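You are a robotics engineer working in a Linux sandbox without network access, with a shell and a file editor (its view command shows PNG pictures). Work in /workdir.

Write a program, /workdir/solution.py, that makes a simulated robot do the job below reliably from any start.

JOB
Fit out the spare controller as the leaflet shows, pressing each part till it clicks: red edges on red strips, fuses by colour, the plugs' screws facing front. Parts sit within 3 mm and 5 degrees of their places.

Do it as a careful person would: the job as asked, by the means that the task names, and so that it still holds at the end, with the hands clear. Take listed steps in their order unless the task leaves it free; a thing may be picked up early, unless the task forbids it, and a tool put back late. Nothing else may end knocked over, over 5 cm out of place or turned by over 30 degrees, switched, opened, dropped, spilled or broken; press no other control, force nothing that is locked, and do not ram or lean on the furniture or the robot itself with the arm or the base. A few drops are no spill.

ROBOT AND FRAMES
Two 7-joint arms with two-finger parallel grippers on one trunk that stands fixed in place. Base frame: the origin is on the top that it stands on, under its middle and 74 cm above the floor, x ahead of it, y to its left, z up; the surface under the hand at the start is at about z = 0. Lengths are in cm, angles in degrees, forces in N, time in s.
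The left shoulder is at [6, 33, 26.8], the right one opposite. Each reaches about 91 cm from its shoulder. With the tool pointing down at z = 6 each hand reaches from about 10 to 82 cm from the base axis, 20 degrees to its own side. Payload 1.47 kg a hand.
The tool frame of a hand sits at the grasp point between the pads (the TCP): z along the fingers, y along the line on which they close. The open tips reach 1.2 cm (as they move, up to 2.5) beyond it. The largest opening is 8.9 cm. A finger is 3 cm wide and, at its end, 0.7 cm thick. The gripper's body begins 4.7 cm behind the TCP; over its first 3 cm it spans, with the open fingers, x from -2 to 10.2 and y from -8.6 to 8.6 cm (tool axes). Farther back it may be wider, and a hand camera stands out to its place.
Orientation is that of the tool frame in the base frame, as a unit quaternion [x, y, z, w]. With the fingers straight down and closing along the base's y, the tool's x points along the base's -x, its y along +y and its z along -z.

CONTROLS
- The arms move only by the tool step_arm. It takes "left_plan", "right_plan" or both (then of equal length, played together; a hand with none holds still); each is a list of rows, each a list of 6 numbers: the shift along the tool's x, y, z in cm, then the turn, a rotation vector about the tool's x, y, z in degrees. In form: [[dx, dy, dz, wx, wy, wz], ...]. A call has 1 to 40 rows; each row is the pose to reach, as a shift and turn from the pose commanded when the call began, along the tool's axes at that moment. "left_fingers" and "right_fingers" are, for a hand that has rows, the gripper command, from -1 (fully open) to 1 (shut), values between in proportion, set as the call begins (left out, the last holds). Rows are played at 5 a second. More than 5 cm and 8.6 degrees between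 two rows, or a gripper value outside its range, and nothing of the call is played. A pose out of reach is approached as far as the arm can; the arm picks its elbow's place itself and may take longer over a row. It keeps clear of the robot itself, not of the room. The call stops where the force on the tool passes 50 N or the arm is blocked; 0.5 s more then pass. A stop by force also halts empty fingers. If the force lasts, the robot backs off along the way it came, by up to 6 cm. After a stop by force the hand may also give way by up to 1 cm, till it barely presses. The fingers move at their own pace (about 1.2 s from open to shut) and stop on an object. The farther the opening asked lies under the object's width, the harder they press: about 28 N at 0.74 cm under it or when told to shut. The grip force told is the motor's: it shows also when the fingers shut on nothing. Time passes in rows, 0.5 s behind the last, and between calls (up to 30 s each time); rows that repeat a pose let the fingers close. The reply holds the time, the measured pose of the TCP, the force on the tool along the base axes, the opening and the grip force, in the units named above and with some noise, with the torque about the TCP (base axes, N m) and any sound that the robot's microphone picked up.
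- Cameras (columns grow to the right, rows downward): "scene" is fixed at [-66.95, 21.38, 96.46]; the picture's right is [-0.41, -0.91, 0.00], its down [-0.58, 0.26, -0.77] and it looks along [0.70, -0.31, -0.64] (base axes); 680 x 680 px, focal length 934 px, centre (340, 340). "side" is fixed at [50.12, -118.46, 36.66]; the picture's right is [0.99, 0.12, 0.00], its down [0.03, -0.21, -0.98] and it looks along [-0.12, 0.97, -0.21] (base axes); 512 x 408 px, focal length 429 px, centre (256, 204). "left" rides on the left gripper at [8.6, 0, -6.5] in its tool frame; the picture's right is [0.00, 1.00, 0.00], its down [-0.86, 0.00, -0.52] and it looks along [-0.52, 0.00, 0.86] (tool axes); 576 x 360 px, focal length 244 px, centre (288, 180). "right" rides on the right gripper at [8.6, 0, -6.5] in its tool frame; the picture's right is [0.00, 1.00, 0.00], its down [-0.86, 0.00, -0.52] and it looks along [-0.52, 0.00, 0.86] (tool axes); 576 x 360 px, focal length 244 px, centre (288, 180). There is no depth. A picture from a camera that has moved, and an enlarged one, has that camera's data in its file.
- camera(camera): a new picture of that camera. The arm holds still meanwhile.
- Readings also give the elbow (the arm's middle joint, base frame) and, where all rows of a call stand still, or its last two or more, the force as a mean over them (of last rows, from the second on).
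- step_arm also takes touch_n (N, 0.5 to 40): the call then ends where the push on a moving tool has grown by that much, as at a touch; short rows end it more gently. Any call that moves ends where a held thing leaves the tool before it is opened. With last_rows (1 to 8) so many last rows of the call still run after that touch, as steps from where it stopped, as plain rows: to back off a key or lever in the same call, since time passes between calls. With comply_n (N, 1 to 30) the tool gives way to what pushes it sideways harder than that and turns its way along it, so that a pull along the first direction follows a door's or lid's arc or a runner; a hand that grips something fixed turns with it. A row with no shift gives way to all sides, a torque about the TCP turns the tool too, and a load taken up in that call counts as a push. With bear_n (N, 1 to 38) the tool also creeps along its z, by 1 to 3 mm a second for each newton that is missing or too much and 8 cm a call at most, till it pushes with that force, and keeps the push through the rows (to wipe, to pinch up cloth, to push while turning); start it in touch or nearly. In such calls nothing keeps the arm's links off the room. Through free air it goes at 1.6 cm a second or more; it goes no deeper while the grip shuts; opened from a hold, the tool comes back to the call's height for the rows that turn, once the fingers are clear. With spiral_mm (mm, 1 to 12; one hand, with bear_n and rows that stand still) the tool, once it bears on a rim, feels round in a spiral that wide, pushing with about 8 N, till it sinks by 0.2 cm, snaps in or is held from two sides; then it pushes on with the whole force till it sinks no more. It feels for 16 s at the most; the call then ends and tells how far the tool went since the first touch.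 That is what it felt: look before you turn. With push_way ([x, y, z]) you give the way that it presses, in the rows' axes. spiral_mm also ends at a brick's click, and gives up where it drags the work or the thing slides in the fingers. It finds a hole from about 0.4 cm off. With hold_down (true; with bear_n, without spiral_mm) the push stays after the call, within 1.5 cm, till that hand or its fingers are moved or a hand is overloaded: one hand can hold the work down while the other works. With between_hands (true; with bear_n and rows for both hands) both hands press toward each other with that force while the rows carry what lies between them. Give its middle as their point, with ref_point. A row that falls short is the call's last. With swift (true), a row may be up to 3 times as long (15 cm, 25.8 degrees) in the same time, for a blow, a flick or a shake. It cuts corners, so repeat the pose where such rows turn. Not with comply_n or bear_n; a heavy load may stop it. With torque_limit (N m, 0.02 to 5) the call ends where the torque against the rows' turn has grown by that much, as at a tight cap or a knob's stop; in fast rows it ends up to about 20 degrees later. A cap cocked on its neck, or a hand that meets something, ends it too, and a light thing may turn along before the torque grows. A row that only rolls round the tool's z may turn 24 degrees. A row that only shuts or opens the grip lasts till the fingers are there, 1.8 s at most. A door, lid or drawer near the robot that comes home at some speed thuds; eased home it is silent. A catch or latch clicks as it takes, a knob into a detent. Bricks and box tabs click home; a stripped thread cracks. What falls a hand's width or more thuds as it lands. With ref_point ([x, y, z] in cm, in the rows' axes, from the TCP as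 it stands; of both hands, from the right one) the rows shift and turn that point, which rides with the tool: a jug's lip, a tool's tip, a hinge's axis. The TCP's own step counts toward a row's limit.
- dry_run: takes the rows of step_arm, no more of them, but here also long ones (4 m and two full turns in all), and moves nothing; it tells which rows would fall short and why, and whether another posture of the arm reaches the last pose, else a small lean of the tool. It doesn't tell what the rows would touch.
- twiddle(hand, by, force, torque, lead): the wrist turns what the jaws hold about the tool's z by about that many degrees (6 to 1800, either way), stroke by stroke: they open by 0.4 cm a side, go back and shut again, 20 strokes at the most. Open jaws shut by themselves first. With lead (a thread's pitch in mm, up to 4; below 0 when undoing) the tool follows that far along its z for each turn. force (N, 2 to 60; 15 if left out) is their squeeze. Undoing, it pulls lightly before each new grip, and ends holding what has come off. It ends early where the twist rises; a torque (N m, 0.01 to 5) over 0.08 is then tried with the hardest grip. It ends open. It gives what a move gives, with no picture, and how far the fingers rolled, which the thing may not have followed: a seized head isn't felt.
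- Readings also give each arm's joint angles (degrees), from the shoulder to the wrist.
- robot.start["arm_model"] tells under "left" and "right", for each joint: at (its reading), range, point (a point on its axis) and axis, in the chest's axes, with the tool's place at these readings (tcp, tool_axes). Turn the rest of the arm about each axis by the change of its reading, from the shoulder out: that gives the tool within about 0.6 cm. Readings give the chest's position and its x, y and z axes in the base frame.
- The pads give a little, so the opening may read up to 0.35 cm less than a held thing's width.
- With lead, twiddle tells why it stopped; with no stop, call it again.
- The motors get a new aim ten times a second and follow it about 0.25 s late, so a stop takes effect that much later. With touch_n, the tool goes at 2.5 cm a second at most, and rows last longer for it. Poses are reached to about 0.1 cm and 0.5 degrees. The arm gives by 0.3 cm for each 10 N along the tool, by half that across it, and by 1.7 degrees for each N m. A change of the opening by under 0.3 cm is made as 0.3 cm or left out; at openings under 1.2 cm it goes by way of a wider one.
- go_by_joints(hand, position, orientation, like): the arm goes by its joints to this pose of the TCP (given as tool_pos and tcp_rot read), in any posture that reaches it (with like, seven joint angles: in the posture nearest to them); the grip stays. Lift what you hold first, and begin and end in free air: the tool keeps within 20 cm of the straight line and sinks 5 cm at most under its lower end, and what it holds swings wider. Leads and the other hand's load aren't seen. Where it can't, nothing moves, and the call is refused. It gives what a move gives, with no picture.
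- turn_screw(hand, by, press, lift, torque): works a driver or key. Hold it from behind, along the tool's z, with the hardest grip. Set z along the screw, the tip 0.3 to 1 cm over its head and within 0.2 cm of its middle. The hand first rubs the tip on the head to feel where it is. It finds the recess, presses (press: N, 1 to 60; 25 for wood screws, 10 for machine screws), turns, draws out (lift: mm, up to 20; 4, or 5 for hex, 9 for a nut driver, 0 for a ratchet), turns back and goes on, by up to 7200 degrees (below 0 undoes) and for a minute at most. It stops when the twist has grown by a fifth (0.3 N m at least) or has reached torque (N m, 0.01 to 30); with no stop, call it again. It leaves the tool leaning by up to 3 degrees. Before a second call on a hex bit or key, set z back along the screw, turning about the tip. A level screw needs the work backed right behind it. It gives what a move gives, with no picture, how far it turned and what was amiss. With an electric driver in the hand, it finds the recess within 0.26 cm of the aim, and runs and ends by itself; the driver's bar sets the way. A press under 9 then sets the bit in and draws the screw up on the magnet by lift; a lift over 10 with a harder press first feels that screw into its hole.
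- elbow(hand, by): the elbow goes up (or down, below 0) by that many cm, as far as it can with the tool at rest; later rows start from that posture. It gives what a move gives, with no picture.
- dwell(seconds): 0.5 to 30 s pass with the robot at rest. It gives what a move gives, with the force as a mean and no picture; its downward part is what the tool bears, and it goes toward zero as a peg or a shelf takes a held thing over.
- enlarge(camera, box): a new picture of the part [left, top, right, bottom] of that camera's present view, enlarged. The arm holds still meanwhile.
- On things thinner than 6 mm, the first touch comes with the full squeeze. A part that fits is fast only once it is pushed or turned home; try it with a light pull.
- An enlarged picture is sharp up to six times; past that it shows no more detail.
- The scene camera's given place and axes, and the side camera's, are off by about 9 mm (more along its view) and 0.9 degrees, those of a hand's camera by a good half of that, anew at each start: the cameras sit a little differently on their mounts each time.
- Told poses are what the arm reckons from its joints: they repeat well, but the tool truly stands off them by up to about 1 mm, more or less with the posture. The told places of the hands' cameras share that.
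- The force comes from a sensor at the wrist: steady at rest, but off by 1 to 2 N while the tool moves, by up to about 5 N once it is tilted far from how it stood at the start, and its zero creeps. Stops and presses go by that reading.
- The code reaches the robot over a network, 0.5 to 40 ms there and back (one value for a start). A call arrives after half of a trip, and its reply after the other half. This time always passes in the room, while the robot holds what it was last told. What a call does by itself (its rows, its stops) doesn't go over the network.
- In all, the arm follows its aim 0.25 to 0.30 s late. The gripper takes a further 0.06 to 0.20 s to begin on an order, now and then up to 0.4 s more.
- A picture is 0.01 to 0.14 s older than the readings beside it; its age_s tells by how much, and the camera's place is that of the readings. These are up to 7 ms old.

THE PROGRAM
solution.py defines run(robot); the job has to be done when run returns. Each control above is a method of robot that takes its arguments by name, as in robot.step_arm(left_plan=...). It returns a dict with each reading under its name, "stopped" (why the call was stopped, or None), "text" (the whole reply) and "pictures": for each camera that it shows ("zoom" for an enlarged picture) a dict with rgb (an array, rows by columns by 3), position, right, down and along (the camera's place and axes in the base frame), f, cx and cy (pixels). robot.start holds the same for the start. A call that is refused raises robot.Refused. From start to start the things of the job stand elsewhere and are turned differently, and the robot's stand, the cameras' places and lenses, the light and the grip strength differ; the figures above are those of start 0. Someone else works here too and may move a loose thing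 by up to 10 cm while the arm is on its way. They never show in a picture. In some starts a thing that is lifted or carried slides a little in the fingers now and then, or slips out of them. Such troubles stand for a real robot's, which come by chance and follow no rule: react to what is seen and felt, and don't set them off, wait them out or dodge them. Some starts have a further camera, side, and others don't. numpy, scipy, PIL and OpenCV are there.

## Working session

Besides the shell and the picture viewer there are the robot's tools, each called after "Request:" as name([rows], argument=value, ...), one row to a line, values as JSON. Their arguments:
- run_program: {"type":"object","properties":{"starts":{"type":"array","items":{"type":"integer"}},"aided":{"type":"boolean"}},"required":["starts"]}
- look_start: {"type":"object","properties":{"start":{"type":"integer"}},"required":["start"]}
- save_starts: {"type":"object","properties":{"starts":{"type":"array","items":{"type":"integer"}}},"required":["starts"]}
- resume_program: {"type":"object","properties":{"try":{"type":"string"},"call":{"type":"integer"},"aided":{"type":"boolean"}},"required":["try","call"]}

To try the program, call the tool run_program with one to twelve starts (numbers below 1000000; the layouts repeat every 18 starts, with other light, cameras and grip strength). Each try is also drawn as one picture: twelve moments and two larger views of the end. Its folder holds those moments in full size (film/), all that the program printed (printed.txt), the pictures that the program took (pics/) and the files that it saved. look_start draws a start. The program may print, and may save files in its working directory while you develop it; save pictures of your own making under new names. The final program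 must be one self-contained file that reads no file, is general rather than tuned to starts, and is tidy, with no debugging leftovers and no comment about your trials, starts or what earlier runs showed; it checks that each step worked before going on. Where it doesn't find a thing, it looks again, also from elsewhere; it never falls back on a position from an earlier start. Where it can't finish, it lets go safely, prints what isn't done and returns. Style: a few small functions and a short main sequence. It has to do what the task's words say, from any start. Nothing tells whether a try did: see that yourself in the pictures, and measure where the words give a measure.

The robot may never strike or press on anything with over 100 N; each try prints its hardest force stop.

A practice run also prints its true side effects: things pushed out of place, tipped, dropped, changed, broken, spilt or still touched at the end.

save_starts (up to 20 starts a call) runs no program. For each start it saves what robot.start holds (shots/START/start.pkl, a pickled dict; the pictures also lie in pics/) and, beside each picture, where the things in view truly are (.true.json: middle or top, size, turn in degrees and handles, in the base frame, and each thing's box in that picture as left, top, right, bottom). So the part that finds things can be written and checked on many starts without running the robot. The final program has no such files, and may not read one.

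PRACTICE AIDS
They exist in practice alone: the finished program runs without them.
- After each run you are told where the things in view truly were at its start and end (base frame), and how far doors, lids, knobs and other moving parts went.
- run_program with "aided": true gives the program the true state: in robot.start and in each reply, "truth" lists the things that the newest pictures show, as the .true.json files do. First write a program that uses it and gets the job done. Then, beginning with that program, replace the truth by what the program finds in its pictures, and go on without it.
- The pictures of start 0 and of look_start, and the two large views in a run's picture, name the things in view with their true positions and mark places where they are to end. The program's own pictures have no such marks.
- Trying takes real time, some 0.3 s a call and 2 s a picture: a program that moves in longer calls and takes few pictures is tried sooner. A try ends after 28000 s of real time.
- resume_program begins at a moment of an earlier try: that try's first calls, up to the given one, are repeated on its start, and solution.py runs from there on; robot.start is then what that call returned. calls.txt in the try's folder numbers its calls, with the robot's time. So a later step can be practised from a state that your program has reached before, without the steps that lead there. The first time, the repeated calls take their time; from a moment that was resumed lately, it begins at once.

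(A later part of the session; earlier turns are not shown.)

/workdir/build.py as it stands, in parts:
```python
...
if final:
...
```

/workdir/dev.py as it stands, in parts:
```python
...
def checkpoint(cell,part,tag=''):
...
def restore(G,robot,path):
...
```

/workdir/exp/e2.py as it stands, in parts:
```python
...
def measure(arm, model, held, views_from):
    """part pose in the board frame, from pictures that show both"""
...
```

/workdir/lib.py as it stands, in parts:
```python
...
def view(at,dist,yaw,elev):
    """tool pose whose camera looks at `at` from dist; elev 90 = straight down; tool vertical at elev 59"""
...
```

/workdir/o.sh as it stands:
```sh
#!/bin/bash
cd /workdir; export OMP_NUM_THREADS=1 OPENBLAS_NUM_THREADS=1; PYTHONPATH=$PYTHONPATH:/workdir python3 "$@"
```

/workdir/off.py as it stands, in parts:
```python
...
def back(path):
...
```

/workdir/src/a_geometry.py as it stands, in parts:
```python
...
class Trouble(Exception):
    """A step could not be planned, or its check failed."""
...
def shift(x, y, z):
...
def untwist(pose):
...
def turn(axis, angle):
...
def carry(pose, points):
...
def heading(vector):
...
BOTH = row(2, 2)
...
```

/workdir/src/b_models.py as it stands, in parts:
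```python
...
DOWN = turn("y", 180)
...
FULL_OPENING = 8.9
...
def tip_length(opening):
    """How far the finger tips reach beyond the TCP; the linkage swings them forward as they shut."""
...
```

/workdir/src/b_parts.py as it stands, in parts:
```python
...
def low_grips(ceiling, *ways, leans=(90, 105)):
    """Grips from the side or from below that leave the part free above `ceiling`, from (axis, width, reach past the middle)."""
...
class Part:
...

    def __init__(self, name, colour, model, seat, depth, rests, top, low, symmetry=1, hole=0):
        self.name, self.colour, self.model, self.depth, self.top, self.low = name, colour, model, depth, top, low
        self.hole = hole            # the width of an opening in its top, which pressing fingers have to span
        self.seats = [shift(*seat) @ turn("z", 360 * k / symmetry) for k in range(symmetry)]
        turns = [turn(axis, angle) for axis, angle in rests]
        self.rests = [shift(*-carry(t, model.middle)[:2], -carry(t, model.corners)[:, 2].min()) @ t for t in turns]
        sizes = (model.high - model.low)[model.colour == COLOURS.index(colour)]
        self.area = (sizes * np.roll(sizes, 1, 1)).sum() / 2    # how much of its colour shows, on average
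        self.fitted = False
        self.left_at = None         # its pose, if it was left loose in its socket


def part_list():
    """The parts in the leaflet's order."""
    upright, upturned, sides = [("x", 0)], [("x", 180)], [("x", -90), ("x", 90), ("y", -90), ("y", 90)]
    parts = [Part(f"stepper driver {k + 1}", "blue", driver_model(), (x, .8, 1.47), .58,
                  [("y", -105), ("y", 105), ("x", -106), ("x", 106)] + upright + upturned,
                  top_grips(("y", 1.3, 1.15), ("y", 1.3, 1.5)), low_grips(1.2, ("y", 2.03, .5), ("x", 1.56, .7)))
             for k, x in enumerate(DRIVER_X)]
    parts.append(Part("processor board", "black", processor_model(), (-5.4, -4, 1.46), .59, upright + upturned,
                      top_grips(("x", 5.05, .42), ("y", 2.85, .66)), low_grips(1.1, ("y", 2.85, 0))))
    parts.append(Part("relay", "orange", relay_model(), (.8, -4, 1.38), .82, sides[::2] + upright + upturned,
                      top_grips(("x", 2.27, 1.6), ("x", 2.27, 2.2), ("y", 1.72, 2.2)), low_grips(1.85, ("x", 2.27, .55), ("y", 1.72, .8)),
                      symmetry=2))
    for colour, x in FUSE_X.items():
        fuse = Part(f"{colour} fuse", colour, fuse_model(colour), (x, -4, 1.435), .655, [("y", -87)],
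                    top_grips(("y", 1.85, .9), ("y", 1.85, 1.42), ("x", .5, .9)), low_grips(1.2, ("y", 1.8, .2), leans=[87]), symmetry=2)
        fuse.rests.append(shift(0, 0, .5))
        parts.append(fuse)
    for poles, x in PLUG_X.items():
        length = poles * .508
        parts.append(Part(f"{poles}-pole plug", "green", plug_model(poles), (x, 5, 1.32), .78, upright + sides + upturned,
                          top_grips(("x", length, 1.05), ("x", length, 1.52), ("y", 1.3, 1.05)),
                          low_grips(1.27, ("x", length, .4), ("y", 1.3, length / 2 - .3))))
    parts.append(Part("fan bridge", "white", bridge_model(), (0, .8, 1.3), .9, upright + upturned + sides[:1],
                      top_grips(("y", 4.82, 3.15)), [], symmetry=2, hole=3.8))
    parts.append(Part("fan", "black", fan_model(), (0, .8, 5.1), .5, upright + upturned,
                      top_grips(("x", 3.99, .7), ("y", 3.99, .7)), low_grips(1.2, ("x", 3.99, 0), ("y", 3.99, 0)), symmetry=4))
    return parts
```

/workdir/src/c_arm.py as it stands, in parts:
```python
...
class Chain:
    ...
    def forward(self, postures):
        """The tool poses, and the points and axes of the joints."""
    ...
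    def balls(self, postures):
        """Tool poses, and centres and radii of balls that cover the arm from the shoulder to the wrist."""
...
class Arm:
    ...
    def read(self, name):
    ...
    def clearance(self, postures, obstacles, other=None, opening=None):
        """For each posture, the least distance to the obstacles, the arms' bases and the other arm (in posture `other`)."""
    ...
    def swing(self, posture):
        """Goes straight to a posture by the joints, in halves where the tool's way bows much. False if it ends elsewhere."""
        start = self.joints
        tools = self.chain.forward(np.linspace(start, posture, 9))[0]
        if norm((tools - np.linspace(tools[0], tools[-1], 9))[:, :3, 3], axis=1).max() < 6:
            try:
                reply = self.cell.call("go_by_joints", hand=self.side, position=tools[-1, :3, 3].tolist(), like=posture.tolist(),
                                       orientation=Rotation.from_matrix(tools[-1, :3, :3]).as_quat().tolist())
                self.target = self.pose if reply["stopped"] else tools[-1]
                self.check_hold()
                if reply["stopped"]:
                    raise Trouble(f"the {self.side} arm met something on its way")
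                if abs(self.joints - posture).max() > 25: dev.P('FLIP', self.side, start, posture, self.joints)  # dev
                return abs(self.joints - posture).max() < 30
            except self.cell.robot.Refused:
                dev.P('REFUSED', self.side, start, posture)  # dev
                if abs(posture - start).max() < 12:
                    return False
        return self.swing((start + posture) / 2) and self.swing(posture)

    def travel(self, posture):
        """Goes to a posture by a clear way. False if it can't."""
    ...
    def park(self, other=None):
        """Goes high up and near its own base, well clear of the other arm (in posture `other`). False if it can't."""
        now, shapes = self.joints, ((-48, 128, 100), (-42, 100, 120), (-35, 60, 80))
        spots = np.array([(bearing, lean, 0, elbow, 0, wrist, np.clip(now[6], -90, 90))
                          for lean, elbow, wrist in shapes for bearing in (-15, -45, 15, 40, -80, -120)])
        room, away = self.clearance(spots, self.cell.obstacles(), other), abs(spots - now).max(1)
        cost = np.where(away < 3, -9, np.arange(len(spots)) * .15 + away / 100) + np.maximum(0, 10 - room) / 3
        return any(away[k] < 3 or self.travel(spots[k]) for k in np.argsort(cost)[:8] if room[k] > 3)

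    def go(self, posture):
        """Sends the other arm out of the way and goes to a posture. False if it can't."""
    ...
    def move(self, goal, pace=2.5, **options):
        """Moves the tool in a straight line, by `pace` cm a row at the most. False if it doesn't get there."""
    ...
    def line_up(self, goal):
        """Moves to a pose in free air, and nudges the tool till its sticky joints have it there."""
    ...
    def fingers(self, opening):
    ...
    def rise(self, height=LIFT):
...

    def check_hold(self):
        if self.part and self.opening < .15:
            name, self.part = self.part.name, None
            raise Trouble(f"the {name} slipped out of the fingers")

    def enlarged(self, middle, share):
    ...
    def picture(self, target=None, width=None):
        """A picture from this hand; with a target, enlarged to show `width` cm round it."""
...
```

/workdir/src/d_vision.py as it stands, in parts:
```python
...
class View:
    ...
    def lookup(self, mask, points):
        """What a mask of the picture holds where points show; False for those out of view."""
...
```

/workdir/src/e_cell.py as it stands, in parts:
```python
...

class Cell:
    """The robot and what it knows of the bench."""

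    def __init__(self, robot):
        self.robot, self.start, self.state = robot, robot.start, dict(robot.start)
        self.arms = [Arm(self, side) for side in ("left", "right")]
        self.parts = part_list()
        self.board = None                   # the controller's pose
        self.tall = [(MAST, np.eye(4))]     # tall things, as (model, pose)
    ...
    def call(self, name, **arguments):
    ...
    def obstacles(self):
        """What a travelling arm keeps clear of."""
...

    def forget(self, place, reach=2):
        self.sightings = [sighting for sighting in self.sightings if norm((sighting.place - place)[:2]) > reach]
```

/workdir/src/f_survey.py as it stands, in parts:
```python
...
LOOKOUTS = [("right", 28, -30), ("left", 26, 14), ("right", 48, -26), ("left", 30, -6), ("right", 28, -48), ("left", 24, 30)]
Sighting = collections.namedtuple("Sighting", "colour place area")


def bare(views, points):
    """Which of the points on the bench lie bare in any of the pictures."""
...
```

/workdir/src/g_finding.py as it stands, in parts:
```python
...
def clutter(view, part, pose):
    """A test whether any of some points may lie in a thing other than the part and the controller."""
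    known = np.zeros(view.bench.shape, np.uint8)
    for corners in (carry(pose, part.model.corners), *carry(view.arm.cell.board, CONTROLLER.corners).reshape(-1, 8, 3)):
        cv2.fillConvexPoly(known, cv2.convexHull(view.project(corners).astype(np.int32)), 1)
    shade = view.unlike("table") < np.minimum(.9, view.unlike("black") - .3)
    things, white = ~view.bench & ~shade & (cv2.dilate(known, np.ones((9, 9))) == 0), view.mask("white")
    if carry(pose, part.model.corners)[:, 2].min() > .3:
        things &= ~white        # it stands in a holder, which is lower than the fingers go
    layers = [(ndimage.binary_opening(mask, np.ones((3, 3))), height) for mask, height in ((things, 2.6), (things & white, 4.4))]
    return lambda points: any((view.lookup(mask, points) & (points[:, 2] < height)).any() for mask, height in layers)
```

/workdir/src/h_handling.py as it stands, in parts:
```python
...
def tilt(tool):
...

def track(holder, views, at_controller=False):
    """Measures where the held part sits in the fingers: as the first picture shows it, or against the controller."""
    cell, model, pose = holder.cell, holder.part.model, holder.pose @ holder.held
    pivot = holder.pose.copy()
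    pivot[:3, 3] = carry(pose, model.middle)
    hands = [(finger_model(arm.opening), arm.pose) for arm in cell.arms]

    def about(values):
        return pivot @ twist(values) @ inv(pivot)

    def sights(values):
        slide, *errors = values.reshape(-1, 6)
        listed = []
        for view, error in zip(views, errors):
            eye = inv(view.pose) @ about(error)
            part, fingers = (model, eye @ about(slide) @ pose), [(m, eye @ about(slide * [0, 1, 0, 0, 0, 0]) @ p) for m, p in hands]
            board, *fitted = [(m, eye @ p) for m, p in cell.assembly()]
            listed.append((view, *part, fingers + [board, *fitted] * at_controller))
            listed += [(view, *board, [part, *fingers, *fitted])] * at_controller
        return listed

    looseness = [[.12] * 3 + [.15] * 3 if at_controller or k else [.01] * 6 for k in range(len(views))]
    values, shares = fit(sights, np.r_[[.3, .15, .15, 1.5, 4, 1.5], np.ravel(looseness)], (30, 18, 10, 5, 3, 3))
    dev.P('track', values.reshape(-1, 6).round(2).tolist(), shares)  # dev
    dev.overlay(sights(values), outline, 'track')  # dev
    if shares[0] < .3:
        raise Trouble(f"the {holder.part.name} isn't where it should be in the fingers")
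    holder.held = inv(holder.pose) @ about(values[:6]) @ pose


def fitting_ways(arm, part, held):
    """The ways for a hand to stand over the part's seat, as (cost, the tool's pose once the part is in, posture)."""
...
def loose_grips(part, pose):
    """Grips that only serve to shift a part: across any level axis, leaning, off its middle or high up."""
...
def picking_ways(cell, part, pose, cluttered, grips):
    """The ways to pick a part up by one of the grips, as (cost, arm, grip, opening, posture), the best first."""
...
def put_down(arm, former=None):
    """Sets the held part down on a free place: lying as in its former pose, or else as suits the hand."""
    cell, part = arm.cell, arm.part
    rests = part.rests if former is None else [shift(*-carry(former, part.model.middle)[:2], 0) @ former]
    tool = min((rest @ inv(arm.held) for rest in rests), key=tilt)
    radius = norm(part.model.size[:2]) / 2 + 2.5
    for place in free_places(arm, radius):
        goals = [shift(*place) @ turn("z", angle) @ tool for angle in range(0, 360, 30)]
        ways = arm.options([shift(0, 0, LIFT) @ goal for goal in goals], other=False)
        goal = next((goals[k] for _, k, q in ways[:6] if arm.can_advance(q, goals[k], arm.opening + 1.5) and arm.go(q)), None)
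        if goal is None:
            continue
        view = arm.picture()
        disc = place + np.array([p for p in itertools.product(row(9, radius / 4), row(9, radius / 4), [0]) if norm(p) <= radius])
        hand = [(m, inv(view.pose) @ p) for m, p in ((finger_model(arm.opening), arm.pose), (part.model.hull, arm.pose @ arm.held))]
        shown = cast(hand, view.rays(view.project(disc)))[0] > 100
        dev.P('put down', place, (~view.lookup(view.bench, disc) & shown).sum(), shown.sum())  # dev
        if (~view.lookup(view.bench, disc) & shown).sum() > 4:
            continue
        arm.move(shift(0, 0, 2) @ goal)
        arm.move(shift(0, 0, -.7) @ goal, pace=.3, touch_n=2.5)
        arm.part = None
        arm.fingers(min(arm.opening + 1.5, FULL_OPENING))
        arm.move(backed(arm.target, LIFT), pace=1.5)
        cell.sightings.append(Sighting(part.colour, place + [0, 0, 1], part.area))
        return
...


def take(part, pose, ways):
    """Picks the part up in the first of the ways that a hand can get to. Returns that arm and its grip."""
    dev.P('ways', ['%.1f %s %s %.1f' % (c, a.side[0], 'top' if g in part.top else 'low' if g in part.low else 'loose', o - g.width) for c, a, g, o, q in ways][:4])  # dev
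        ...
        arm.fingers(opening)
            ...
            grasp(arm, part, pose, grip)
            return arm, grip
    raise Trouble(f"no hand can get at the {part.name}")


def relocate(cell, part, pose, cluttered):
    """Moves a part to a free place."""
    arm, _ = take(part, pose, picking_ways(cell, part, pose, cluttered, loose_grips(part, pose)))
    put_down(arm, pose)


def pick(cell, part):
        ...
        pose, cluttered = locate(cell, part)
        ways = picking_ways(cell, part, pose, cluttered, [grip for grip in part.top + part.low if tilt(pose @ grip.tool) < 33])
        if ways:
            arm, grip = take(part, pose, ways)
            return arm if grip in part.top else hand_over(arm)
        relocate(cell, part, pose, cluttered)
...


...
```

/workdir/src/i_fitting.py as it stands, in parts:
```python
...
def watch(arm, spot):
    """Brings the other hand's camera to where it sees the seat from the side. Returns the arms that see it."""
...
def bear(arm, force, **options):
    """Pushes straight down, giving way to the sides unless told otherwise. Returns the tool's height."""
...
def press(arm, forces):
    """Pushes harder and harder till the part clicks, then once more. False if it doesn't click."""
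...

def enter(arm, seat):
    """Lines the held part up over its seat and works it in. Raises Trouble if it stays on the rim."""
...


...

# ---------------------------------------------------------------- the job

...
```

View /workdir/v/a.png

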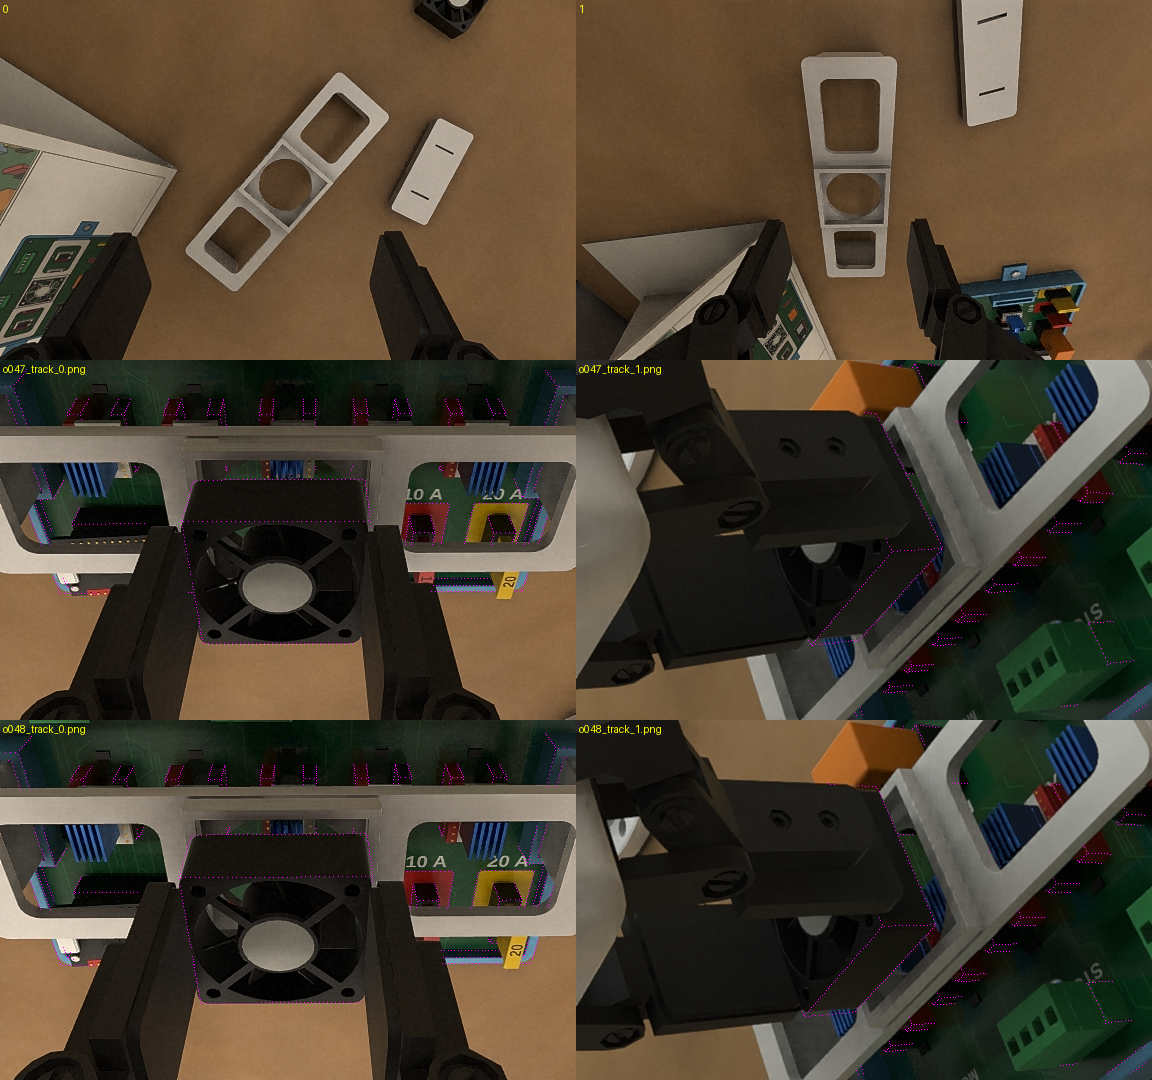

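```bash
cd /workdir; cat > t.py <<'E'
from off import *
cell,recs=back('035_start7/ck08')
L,R=cell.arms
q=np.array([54,54,41,67,-34,71,-20.])
np.set_printoptions(linewidth=220)
B=range(-165,166,30)
print(list(B))
for lean,elbow,wrist in ((-48, 128, 100), (-42, 100, 120), (-35, 60, 80),(-70,110,100),(-10,60,100),(0,90,90),(20,80,80)):
    spots=np.array([(b,lean,0,elbow,0,wrist,0) for b in B])
    print(lean,elbow,wrist,R.clearance(spots,cell.obstacles(),q).round(1),R.chain.forward(spots[5])[0][0,:3,3].round())
tool,c,r=R.chain.balls(np.array([[-15,-48,0,128,0,100,0]]))
print(np.c_[c[0],r].round(1))
tool,c,r=L.chain.balls(q[None]);print(np.c_[c[0],r].round(1),tool[0,:3,3])
E
./o.sh t.py
```

```text
[-165, -135, -105, -75, -45, -15, 15, 45, 75, 105, 135, 165]
-48 128 100 [-7.7 -6.7 -4.  -3.5 -1.4  1.1 -1.3 -3.7 -4.  -3.5 -2.4 -7. ] [ 27. -39.  39.]
-42 100 120 [-6.5 -5.2 -4.  -3.5 -1.4  1.1  0.7 -1.9 -4.  -3.5 -2.1 -6.1] [ 23. -38.  52.]
-35 60 80 [-5.1 -3.6 -4.  -3.5 -1.4  1.1  0.7 -1.9 -4.  -3.5 -1.7 -4.8] [ 26. -38.  89.]
-70 110 100 [-10.  -10.3  -9.1  -3.5  -1.4   1.1   0.7  -1.9  -4.   -3.5  -2.4  -7.9] [ 18. -36.  59.]
-10 60 100 [ 0.2 -1.9 -4.  -3.5 -1.4  1.1  0.7 -1.9 -4.  -3.5 -1.4  0.2] [ 45. -43.  67.]
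0 90 90 [ 0.7 -1.9 -4.  -3.5 -1.4  1.1  0.7 -1.9 -6.2 -7.4 -1.4  1.1] [ 51. -45.  39.]
20 80 80 [ 0.7 -1.9 -4.  -3.5 -1.4 -2.3 -2.2 -1.9 -6.9 -7.2 -1.4  1.1] [ 62. -48.  30.]
[[  4.7 -37.8  26.8   7. ]
 [  7.3 -28.2  26.8   7. ]
 [-13.4 -35.   50.3   7. ]
 [ -9.8 -21.5  50.3   7. ]
 [  1.8 -31.9  30.7   7.5]
 [ -3.5 -30.5  35.6   7.5]
 [ -8.7 -29.1  40.5   7.5]
 [-12.9 -27.9  44.4   7.5]
 [ -6.9 -29.5  52.3   7.5]
 [ -2.2 -30.8  54.4   7.5]
 [  2.5 -32.   56.4   7.5]
 [  7.1 -33.3  58.5   6. ]
 [ 13.4 -35.   61.2   6. ]
 [ 19.7 -36.7  63.9   6. ]
 [ 22.2 -37.3  60.5   6. ]
 [ 27.  -38.6  62.2   5.5]]
[[  2.   30.1  26.8   7. ]
 [ 10.1  35.9  26.8   7. ]
 [ 12.7   9.   44.5   7. ]
 [ 24.4  10.8  37.1   7. ]
 [  8.8  29.2  30.2   7.5]
 [ 12.3  24.4  34.6   7.5]
 [ 15.8  19.6  38.9   7.5]
 [ 18.6  15.7  42.3   7.5]
 [ 18.8   4.7  40.    7.5]
 [ 19.1  -0.5  39.2   7.5]
 [ 19.5  -5.7  38.4   7.5]
 [ 19.8 -10.9  37.6   6. ]
 [ 20.2 -17.8  36.6   6. ]
 [ 20.6 -24.7  35.5   6. ]
 [ 20.4 -27.4  32.1   6. ]
 [ 20.1 -32.3  33.7   5.5]] [ 20.028 -32.125  10.751]
```

```bash
cd /workdir; cp -r src /tmp/src_035; python3 - <<'E'
import re
def sub(f,a,b,n=1):
    s=open('src/'+f).read();assert s.count(a)>=1,(f,a);open('src/'+f,'w').write(s.replace(a,b) if n==0 else s.replace(a,b,n))
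# park
sub('c_arm.py','for bearing in (-15, -45, 15, 40, -80, -120)])','for bearing in (-15, -45, 15, 0, 40, -80, -120)])')
sub('c_arm.py','np.arange(len(spots)) * .15 + away / 100) + np.maximum(0, 10 - room) / 3\n        return any(away[k] < 3 or self.travel(spots[k]) for k in np.argsort(cost)[:8] if room[k] > 3)',
 'np.arange(len(spots)) * .13 + away / 100) + np.maximum(0, 10 - room) / 3\n        return any(away[k] < 3 or self.travel(spots[k]) for k in np.argsort(cost + 99 * (room < .8))[:8] if room[k] > .8)')
# slips
sub('c_arm.py','''    def check_hold(self):
        if self.part and self.opening < .15:
            name, self.part = self.part.name, None
            raise Trouble(f"the {name} slipped out of the fingers")
''','''    def check_hold(self, reply):
        if self.part and (self.opening < .15 or "left the tool" in str(reply["stopped"])):
            part, self.part = self.part, None
            self.cell.expect(part, self.pose[:3, 3])
            raise Trouble(f"the {part.name} slipped out of the fingers")
''')
sub('c_arm.py','self.check_hold()','self.check_hold(reply)',0)
sub('e_cell.py','''    def forget(self''','''    def expect(self, part, place):
        self.sightings.append(Sighting(part.colour, np.r_[place[:2], 1], part.area))

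    def forget(self''')
sub('f_survey.py','Sighting = collections.namedtuple("Sighting", "colour place area")\n','')
sub('e_cell.py','class Cell:','Sighting = collections.namedtuple("Sighting", "colour place area")\n\n\nclass Cell:')
sub('h_handling.py','cell.sightings.append(Sighting(part.colour, place + [0, 0, 1], part.area))','cell.expect(part, place)')
sub('h_handling.py',"dev.P('put down', place, (~view.lookup(view.bench, disc) & shown).sum(), shown.sum())","dev.P('put down', place, (view.lookup(~view.bench, disc) & shown).sum(), shown.sum())")
sub('h_handling.py','if (~view.lookup(view.bench, disc) & shown).sum() > 4:','if (view.lookup(~view.bench, disc) & shown).sum() > 4:')
# measuring
sub('h_handling.py','''def track(holder, views, at_controller=False):
    """Measures where the held part sits in the fingers: as the first picture shows it, or against the controller."""
    cell, model, pose = holder.cell, holder.part.model, holder.pose @ holder.held
    pivot = holder.pose.copy()
''','''def measure(arm, part, pose, spread, views, at_controller):
    """A part's pose, within `spread` along and about the tool's axes: as the first picture shows it, or against the controller."""
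    cell, model, pivot = arm.cell, part.model, arm.pose
''')
sub('h_handling.py','np.r_[[.3, .15, .15, 1.5, 4, 1.5], np.ravel(looseness)]','np.r_[spread, np.ravel(looseness)]')
sub('h_handling.py','''    if shares[0] < .3:
        raise Trouble(f"the {holder.part.name} isn't where it should be in the fingers")
    holder.held = inv(holder.pose) @ about(values[:6]) @ pose
''','''    return about(values[:6]) @ pose if shares[0] > .3 else None


def track(arm, views, at_controller=False):
    """Brings up to date where the held part sits in the fingers."""
    pose = measure(arm, arm.part, arm.pose @ arm.held, [.3, .15, .15, 1.5, 4, 1.5], views, at_controller)
    if pose is None:
        raise Trouble(f"the {arm.part.name} isn't where it should be in the fingers")
    arm.held = inv(arm.pose) @ pose
''')
sub('b_parts.py','symmetry=1, hole=0):','symmetry=1, pad_x=(0,)):')
sub('b_parts.py','        self.hole = hole            # the width of an opening in its top, which pressing fingers have to span\n','        self.pads = np.array([(x, 0, model.high[:, 2].max()) for x in pad_x])   # where finger tips may press on it\n')
sub('b_parts.py','symmetry=2, hole=3.8','symmetry=2, pad_x=BOTH * 2.2')
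sub('b_parts.py','low_grips(1.1, ("y", 2.85, 0))))','low_grips(1.1, ("y", 2.85, 0)), pad_x=(1, -1.2)))')
s=open('src/i_fitting.py').read()
a=s.index('def enter');b=s.index('# ---------------------------------------------------------------- the job')
s=s[:a]+'''def seat_views(eyes, part, seat):
    spot = carry(seat, part.model.middle * [1, 1, 0] + [0, 0, part.depth + .45])
    return [eye.picture(spot, 3 + norm(part.model.size)) for eye in eyes]


def enter(arm, eyes, seat):
    """Lines the held part up over its seat and works it in. Raises Trouble if it stays on the rim."""
    part = arm.part
    rim = shift(0, 0, part.depth) @ seat
    for spiral in (2, 3, 4):
        for _ in range(2):
            arm.move(shift(0, 0, .45) @ rim @ inv(arm.held))
            track(arm, seat_views(eyes, part, seat), at_controller=True)
        dev.checkpoint(arm.cell, part, 'hover')  # dev
        tool = rim @ inv(arm.held)
        arm.line_up(shift(0, 0, .2) @ tool)
        dev.P('lined', untwist(inv(seat) @ arm.pose @ arm.held).round(2), 'rim', part.depth, 'seat', untwist(inv(arm.cell.board) @ seat)[:3])  # dev
        bear(arm, 5)
        if bear(arm, 15) > tool[2, 3] - .13 and not arm.cell.clicked:
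            bear(arm, 11, spiral_mm=spiral)
            bear(arm, 15)
        if arm.pose[2, 3] < tool[2, 3] - .13 or arm.cell.clicked:
            return
        arm.rise(1)
    raise Trouble(f"the {part.name} doesn't go into its socket")


def press_on_top(arm, part, pose):
    """Presses with the shut fingers on the part, where it stands highest."""
    pad = max(carry(pose, part.pads), key=lambda point: point[2])
    tool = shift(*pad) @ turn("z", heading(arm.pose[:3, 1]) - 90) @ DOWN @ shift(0, 0, -tip_length(0))
    arm.fingers(0)
    arm.line_up(shift(0, 0, 1) @ tool)
    arm.move(shift(0, 0, -.5) @ tool, pace=.2, touch_n=3)
    press(arm, (22,) if arm.cell.clicked else (15, 22, 28, 33, 38))
    bear(arm, 2)
    arm.rise(5)
    arm.fingers(FULL_OPENING / 2 + 1)


def drive_home(arm, eyes, part, seat):
    """Looks at a part that the hand has left in its socket, and presses it till it has clicked and sits flush."""
    for tries_left in (3, 2, 1, 0):
        pose = measure(arm, part, shift(0, 0, .3 * part.depth * (not arm.cell.clicked)) @ seat, [.05, .05, .2, 3, 3, 1], seat_views(eyes, part, seat), True)
        if pose is None:
            break
        proud = (carry(pose, part.model.corners) - carry(seat, part.model.corners))[:, 2].max()
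        dev.P('seated', untwist(inv(seat) @ pose).round(2), 'proud %.2f' % proud, arm.cell.clicked)  # dev
        if arm.cell.clicked and proud < .17 or proud > part.depth + .2 or not tries_left:
            break
        press_on_top(arm, part, pose)
    dev.P('FITTED', part.name, arm.cell.clicked, 't=%.0f' % arm.cell.state['time'])  # dev
    part.fitted = arm.cell.clicked
    if not part.fitted:
        part.left_at = pose
        raise Trouble(f"the {part.name} didn't click")


def fit_part(arm):
    """Takes the held part to its seat and presses it till it clicks."""
    cell, part = arm.cell, arm.part
    goal = next((goal for _, goal, posture in fitting_ways(arm, part, arm.held) if arm.go(posture)), None)
    if goal is None:
        raise Trouble(f"the hand finds no way to the seat of the {part.name}")
    seat, cell.clicked = goal @ arm.held, False
    track(arm, [arm.picture(carry(arm.pose @ arm.held, part.model.middle), 3 + norm(part.model.size))])
    arm.move(shift(0, 0, part.depth + 1.5) @ seat @ inv(arm.held))
    eyes = watch(arm, carry(seat, part.model.middle * [1, 1, 0] + [0, 0, part.depth + .45]))
    enter(arm, eyes, seat)
    press(arm, (15,) if cell.clicked else (20, 24))
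    bear(arm, 2)
    arm.part = None
    arm.fingers(arm.opening + 1)
    arm.rise(5)
    drive_home(arm, eyes, part, seat)


'''+s[b:]
open('src/i_fitting.py','w').write(s)
# take falls back on relocating
sub('h_handling.py','''Returns that arm and its grip."""''','''Returns that arm and its grip, or None."""''')
sub('h_handling.py','''            return arm, grip
    raise Trouble(f"no hand can get at the {part.name}")
''','''            return arm, grip
    return None, None
''')
sub('h_handling.py','''loose_grips(part, pose)))
    put_down''','''loose_grips(part, pose)))
    if arm is None:
        raise Trouble(f"no hand can get at the {part.name}")
    put_down''')
sub('h_handling.py','''        ways = picking_ways(cell, part, pose, cluttered, [grip for grip in part.top + part.low if tilt(pose @ grip.tool) < 33])
        if ways:
            arm, grip = take(part, pose, ways)
            return''','''        grips = [grip for grip in part.top + part.low if tilt(pose @ grip.tool) < 33]
        arm, grip = take(part, pose, picking_ways(cell, part, pose, cluttered, grips))
        if arm:
            return''')
sub('g_finding.py','''    if carry(pose, part.model.corners)[:, 2].min() > .3:
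        things &= ~white        # it stands in a holder, which is lower than the fingers go
    layers = [(ndimage.binary_opening(mask, np.ones((3, 3))), height) for mask, height in ((things, 2.6), (things & white, 4.4))]
''','''    in_holder = carry(pose, part.model.corners)[:, 2].min() > .3
    layers = [(ndimage.binary_opening(things & mask, np.ones((3, 3))), height) for mask, height in ((~white, 2.6), (white, 1.3 if in_holder else 4.4))]
''')
E
grep -n "hole" src/*.py; cat > exp/e40.py <<'E'
def run(robot):
    cell = dev.restore(globals(), robot, '035_start13/ck06')
    part = cell.parts[5]; part.fitted=False; cell.clicked=True
    seat = cell.board @ part.seats[0]
    arm = min(cell.arms,key=lambda a:norm((a.pose-seat)[:3,3]))
    arm.rise(-2)
    drive_home(arm,[arm,arm.other],part,seat)
E
python3 build.py exp/e40.py
```

```text
src/a_geometry.py:70:    """Four walls round a rectangular hole."""
src/d_vision.py:192:    """The area that has the colours of a model in this pose, less the area that is bare bench; and the whole area."""
src/e_cell.py:15:        self.views = []                     # pictures of the whole bench
src/f_survey.py:39:        whole = min(corner) > 0 and (np.add(corner, (width, height)) < view.size).all()
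src/f_survey.py:41:        if whole and .25 < count * scale ** 2 < 120 and view.lookup(view.bench, ring).mean() > .3:
src/f_survey.py:59:    """Pictures from high above a spot: the whole view, and its quarters enlarged. No pictures if the hand can't get there."""
1510 lines
```

Request:
resume_program(try="035_start13", call=413, aided=true)

```text
start 13: the program ran to its end; ended at 601 s after 3 calls; force stops 0; side effects: none; picture: runs/036_start13/film.png
truly, at the start (base frame, cm): stepper driver middle [46.6, -3.0, 0.7], turned -169.0 degrees; stepper driver middle [13.4, -14.2, 0.7], turned 20.0 degrees; stepper driver middle [32.3, 5.8, 0.7], turned 102.0 degrees; stepper driver middle [36.6, 15.9, 0.7], turned -102.0 degrees; stepper driver middle [38.8, 0.6, 0.7], turned -127.0 degrees; processor board middle [42.0, 22.3, 0.7], turned 110.0 degrees; relay middle [26.2, -1.9, 0.9], turned -104.0 degrees; red fuse middle [24.4, -54.9, 0.2], turned -56.0 degrees; yellow fuse middle [32.6, -42.8, 1.4], turned -86.0 degrees; small terminal plug middle [23.1, -32.3, 1.1], turned -116.0 degrees; medium terminal plug middle [20.3, -27.1, 1.1], turned -102.0 degrees; large terminal plug middle [43.0, -23.9, 1.1], turned -72.0 degrees; fan bridge middle [42.4, -38.5, 2.2], turned -101.0 degrees; fan middle [38.2, -56.8, 0.8], turned 176.0 degrees; controller leaflet middle [60.9, -14.4, 13.3], turned -93.0 degrees; fuse holder middle [32.7, -44.8, 0.6], turned -86.0 degrees
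truly, at the end (base frame, cm): stepper driver middle [29.3, -13.0, 2.6], turned -90.0 degrees; stepper driver middle [29.3, -7.4, 2.6], turned -90.0 degrees; stepper driver middle [29.3, -15.8, 2.6], turned -90.0 degrees; stepper driver middle [29.3, -18.6, 2.6], turned -90.0 degrees; stepper driver middle [29.3, -10.2, 2.6], turned -90.0 degrees; processor board middle [24.5, -7.5, 2.2], turned -90.0 degrees; relay middle [26.2, -1.9, 0.9], turned -104.0 degrees; red fuse middle [24.4, -54.9, 0.2], turned -56.0 degrees; yellow fuse middle [32.6, -42.8, 1.4], turned -86.0 degrees; small terminal plug middle [23.1, -32.3, 1.1], turned -116.0 degrees; medium terminal plug middle [20.3, -27.1, 1.1], turned -102.0 degrees; large terminal plug middle [43.0, -23.9, 1.1], turned -72.0 degrees; fan bridge middle [42.4, -38.5, 2.2], turned -101.0 degrees; fan middle [38.2, -56.8, 0.8], turned 176.0 degrees; controller leaflet middle [60.9, -14.4, 13.3], turned -93.0 degrees; fuse holder middle [32.7, -44.8, 0.6], turned -86.0 degrees
```

```bash
cd /workdir; cat runs/036_start13/dbg.txt; python3 mont.py v/a.png 2 1 runs/036_start13/o0*
```

```text
track [[0.01, 0.0, -0.05, -1.3, -0.41, -0.22], [0.02, 0.01, 0.01, -0.01, 0.03, 0.01], [-0.02, -0.01, 0.0, 0.03, -0.0, -0.03]] [0.829 0.784 0.712 0.904]
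   [o001]
seated [-0.01 -0.    0.05  0.4   1.31  0.21] proud 0.12 True
FITTED processor board True t=601
```

View /workdir/v/a.png

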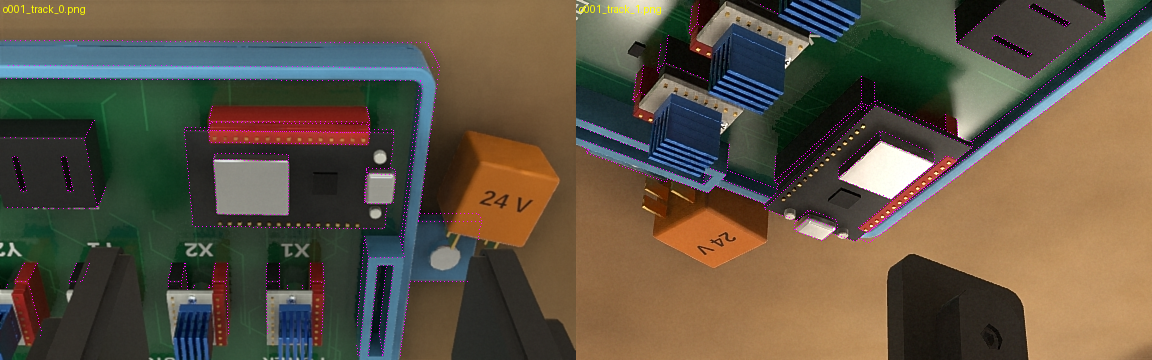

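```bash
cd /workdir; cat > exp/e40.py <<'E'
def run(robot):
    cell = dev.restore(globals(), robot, '035_start13/ck06')
    part = cell.parts[5]; part.fitted=False; cell.clicked=True
    seat = cell.board @ part.seats[0]
    arm = min(cell.arms,key=lambda a:norm((a.pose-seat)[:3,3]))
    arm.rise(-2)
    def look():
        pose = measure(arm, part, seat, [.05, .05, .2, 3, 3, 1], seat_views([arm,arm.other], part, seat), True)
        tr=cell.state['truth'];tr=tr['things'] if isinstance(tr,dict) else tr
        dev.P('SEAT',cell.state['time'],untwist(inv(seat) @ pose).round(2),[x for x in tr if x['name']=='processor board'])
        return pose
    for k in range(4):
        pose=look();cell.call('dwell',seconds=12)
    press_on_top(arm,part,pose)
    for k in range(4):
        look();cell.call('dwell',seconds=20)
E
python3 build.py exp/e40.py
```

```text
1519 lines
```

Request:
resume_program(try="035_start13", call=413, aided=true)

```text
start 13: the program ran to its end; ended at 777 s after 37 calls; force stops 0; side effects: none; picture: runs/037_start13/film.png
truly, at the start (base frame, cm): stepper driver middle [46.6, -3.0, 0.7], turned -169.0 degrees; stepper driver middle [13.4, -14.2, 0.7], turned 20.0 degrees; stepper driver middle [32.3, 5.8, 0.7], turned 102.0 degrees; stepper driver middle [36.6, 15.9, 0.7], turned -102.0 degrees; stepper driver middle [38.8, 0.6, 0.7], turned -127.0 degrees; processor board middle [42.0, 22.3, 0.7], turned 110.0 degrees; relay middle [26.2, -1.9, 0.9], turned -104.0 degrees; red fuse middle [24.4, -54.9, 0.2], turned -56.0 degrees; yellow fuse middle [32.6, -42.8, 1.4], turned -86.0 degrees; small terminal plug middle [23.1, -32.3, 1.1], turned -116.0 degrees; medium terminal plug middle [20.3, -27.1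, 1.1], turned -102.0 degrees; large terminal plug middle [43.0, -23.9, 1.1], turned -72.0 degrees; fan bridge middle [42.4, -38.5, 2.2], turned -101.0 degrees; fan middle [38.2, -56.8, 0.8], turned 176.0 degrees; controller leaflet middle [60.9, -14.4, 13.3], turned -93.0 degrees; fuse holder middle [32.7, -44.8, 0.6], turned -86.0 degrees
truly, at the end (base frame, cm): stepper driver middle [29.3, -13.0, 2.6], turned -90.0 degrees; stepper driver middle [29.3, -7.4, 2.6], turned -90.0 degrees; stepper driver middle [29.3, -15.8, 2.6], turned -90.0 degrees; stepper driver middle [29.3, -18.6, 2.6], turned -90.0 degrees; stepper driver middle [29.3, -10.2, 2.6], turned -90.0 degrees; processor board middle [24.5, -7.5, 2.2], turned -90.0 degrees; relay middle [26.2, -1.9, 0.9], turned -104.0 degrees; red fuse middle [24.4, -54.9, 0.2], turned -56.0 degrees; yellow fuse middle [32.6, -42.8, 1.4], turned -86.0 degrees; small terminal plug middle [23.1, -32.3, 1.1], turned -116.0 degrees; medium terminal plug middle [20.3, -27.1, 1.1], turned -102.0 degrees; large terminal plug middle [43.0, -23.9, 1.1], turned -72.0 degrees; fan bridge middle [42.4, -38.5, 2.2], turned -101.0 degrees; fan middle [38.2, -56.8, 0.8], turned 176.0 degrees; controller leaflet middle [60.9, -14.4, 13.3], turned -93.0 degrees; fuse holder middle [32.7, -44.8, 0.6], turned -86.0 degrees
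```

```bash
cd /workdir; grep -v -e '^track' -e '\[o0' runs/037_start13/dbg.txt
```

```text
SEAT 600.5 [-0.01 -0.    0.05  0.39  1.28  0.27] [{'name': 'processor board', 'centre': [24.5, -7.5, 2.2], 'size': [5.1, 2.9, 1.3], 'yaw': -90.0, 'tilt': 1, 'foot_top_z': [1.5, 2.9]}]
SEAT 616.3 [-0.02  0.    0.06  0.44  1.34  0.2 ] [{'name': 'processor board', 'centre': [24.5, -7.5, 2.2], 'size': [5.1, 2.9, 1.3], 'yaw': -90.0, 'tilt': 1, 'foot_top_z': [1.5, 2.9]}]
SEAT 632.2 [-0.02  0.    0.06  0.44  1.34  0.21] [{'name': 'processor board', 'centre': [24.5, -7.5, 2.2], 'size': [5.1, 2.9, 1.3], 'yaw': -90.0, 'tilt': 1, 'foot_top_z': [1.5, 2.9]}]
SEAT 648.0 [-0.02  0.    0.06  0.46  1.34  0.22] [{'name': 'processor board', 'centre': [24.5, -7.5, 2.2], 'size': [5.1, 2.9, 1.3], 'yaw': -90.0, 'tilt': 1, 'foot_top_z': [1.5, 2.9]}]
  bear 22 {} [-6.63 -3.95  4.86] [-1.4  1.8 21.5] t=675
  bear 22 {} [-6.64 -3.94  4.86] [-0.1  2.  23.1] t=677
  bear 2 {} [-6.77 -4.04  4.93] [ 1.3 -1.7  1.3] t=679
SEAT 682.0 [-0.   -0.01  0.05  0.15 -1.13  0.17] [{'name': 'processor board', 'centre': [24.5, -7.5, 2.2], 'size': [5.1, 2.9, 1.3], 'yaw': -90.0, 'tilt': 1, 'foot_top_z': [1.5, 2.9]}]
SEAT 705.7 [-0.   -0.01  0.04  0.14 -1.14  0.17] [{'name': 'processor board', 'centre': [24.5, -7.5, 2.2], 'size': [5.1, 2.9, 1.3], 'yaw': -90.0, 'tilt': 1, 'foot_top_z': [1.5, 2.9]}]
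SEAT 729.4 [-0.   -0.01  0.05  0.15 -1.15  0.22] [{'name': 'processor board', 'centre': [24.5, -7.5, 2.2], 'size': [5.1, 2.9, 1.3], 'yaw': -90.0, 'tilt': 1, 'foot_top_z': [1.5, 2.9]}]
SEAT 753.1 [-0.   -0.01  0.05  0.16 -1.15  0.21] [{'name': 'processor board', 'centre': [24.5, -7.5, 2.2], 'size': [5.1, 2.9, 1.3], 'yaw': -90.0, 'tilt': 1, 'foot_top_z': [1.5, 2.9]}]
```

```bash
cd /workdir; cat > t.py <<'E'
from off import *
cell,recs=back('035_start13/ck13')
for r in recs:
    tr=r['truth'];tr=tr['things'] if isinstance(tr,dict) else tr
    if r.get('part') in('relay',):
        print(r['tag'],r['side'],[ (x['centre'],x['tilt'],x['foot_top_z']) for x in tr if x['name']=='processor board'])
E
./o.sh t.py | cut -c1-330; sed -n '405,432p' runs/035_start13/calls.txt | tr '\n' ';'; echo; sed -n '405,416p' runs/037_start13/calls.txt | tr '\n' ';'
```

```text
wide left [([24.5, -7.6, 2.3], 4, [1.4, 3.1])]
part left [([24.5, -7.6, 2.3], 4, [1.4, 3.1])]
hover right [([24.5, -7.6, 2.3], 4, [1.4, 3.1])]
wide right [([24.5, -7.6, 2.3], 4, [1.4, 3.1])]
part right [([24.5, -7.6, 2.3], 4, [1.4, 3.1])]
wide right [([24.5, -7.6, 2.3], 4, [1.4, 3.1])]
part right [([24.5, -7.6, 2.3], 4, [1.4, 3.1])]
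wide right [([24.5, -7.6, 2.3], 4, [1.4, 3.1])]
part right [([24.5, -7.6, 2.3], 4, [1.4, 3.1])]
wide right [([24.5, -7.6, 2.3], 4, [1.4, 3.1])]
part right [([24.5, -7.6, 2.3], 4, [1.4, 3.1])]
wide right [([24.5, -7.6, 2.3], 4, [1.4, 3.1])]
part right [([24.5, -7.6, 2.3], 4, [1.4, 3.1])]
wide right [([24.5, -7.6, 2.3], 4, [1.4, 3.1])]
part right [([24.5, -7.6, 2.3], 4, [1.4, 3.1])]
wide right [([24.5, -7.6, 2.3], 4, [1.4, 3.1])]
part right [([24.5, -7.6, 2.3], 4, [1.4, 3.1])]
hover left [([24.5, -7.6, 2.3], 4, [1.4, 3.1])]
405 581.5 s step_arm;406 583.5 s step_arm;407 585.5 s step_arm;408 587.5 s step_arm;409 589.4 s step_arm;410 591.4 s step_arm;411 593.4 s step_arm;412 595.0 s step_arm;413 596.7 s step_arm;414 598.5 s go_by_joints;415 599.8 s step_arm;416 601.5 s go_by_joints;417 601.5 s enlarge;418 601.7 s enlarge;419 623.0 s step_arm;420 625.2 s go_by_joints;421 627.4 s go_by_joints;422 628.9 s go_by_joints;423 630.4 s go_by_joints;424 631.6 s step_arm;425 631.6 s enlarge;426 632.6 s step_arm;427 633.6 s step_arm;428 634.6 s step_arm;429 635.5 s step_arm;430 637.3 s step_arm;431 638.7 s step_arm;432 640.5 s step_arm;
405 581.5 s step_arm;406 583.5 s step_arm;407 585.5 s step_arm;408 587.5 s step_arm;409 589.4 s step_arm;410 591.4 s step_arm;411 593.4 s step_arm;412 595.0 s step_arm;413 598.9 s step_arm;414 600.5 s step_arm;415 600.5 s enlarge;416 600.6 s enlarge;
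```

```bash
cd /workdir; sed -i 's/pad_x=(1, -1.2)/pad_x=[-.3]/' src/b_parts.py; python3 build.py
```

```text
1501 lines
```

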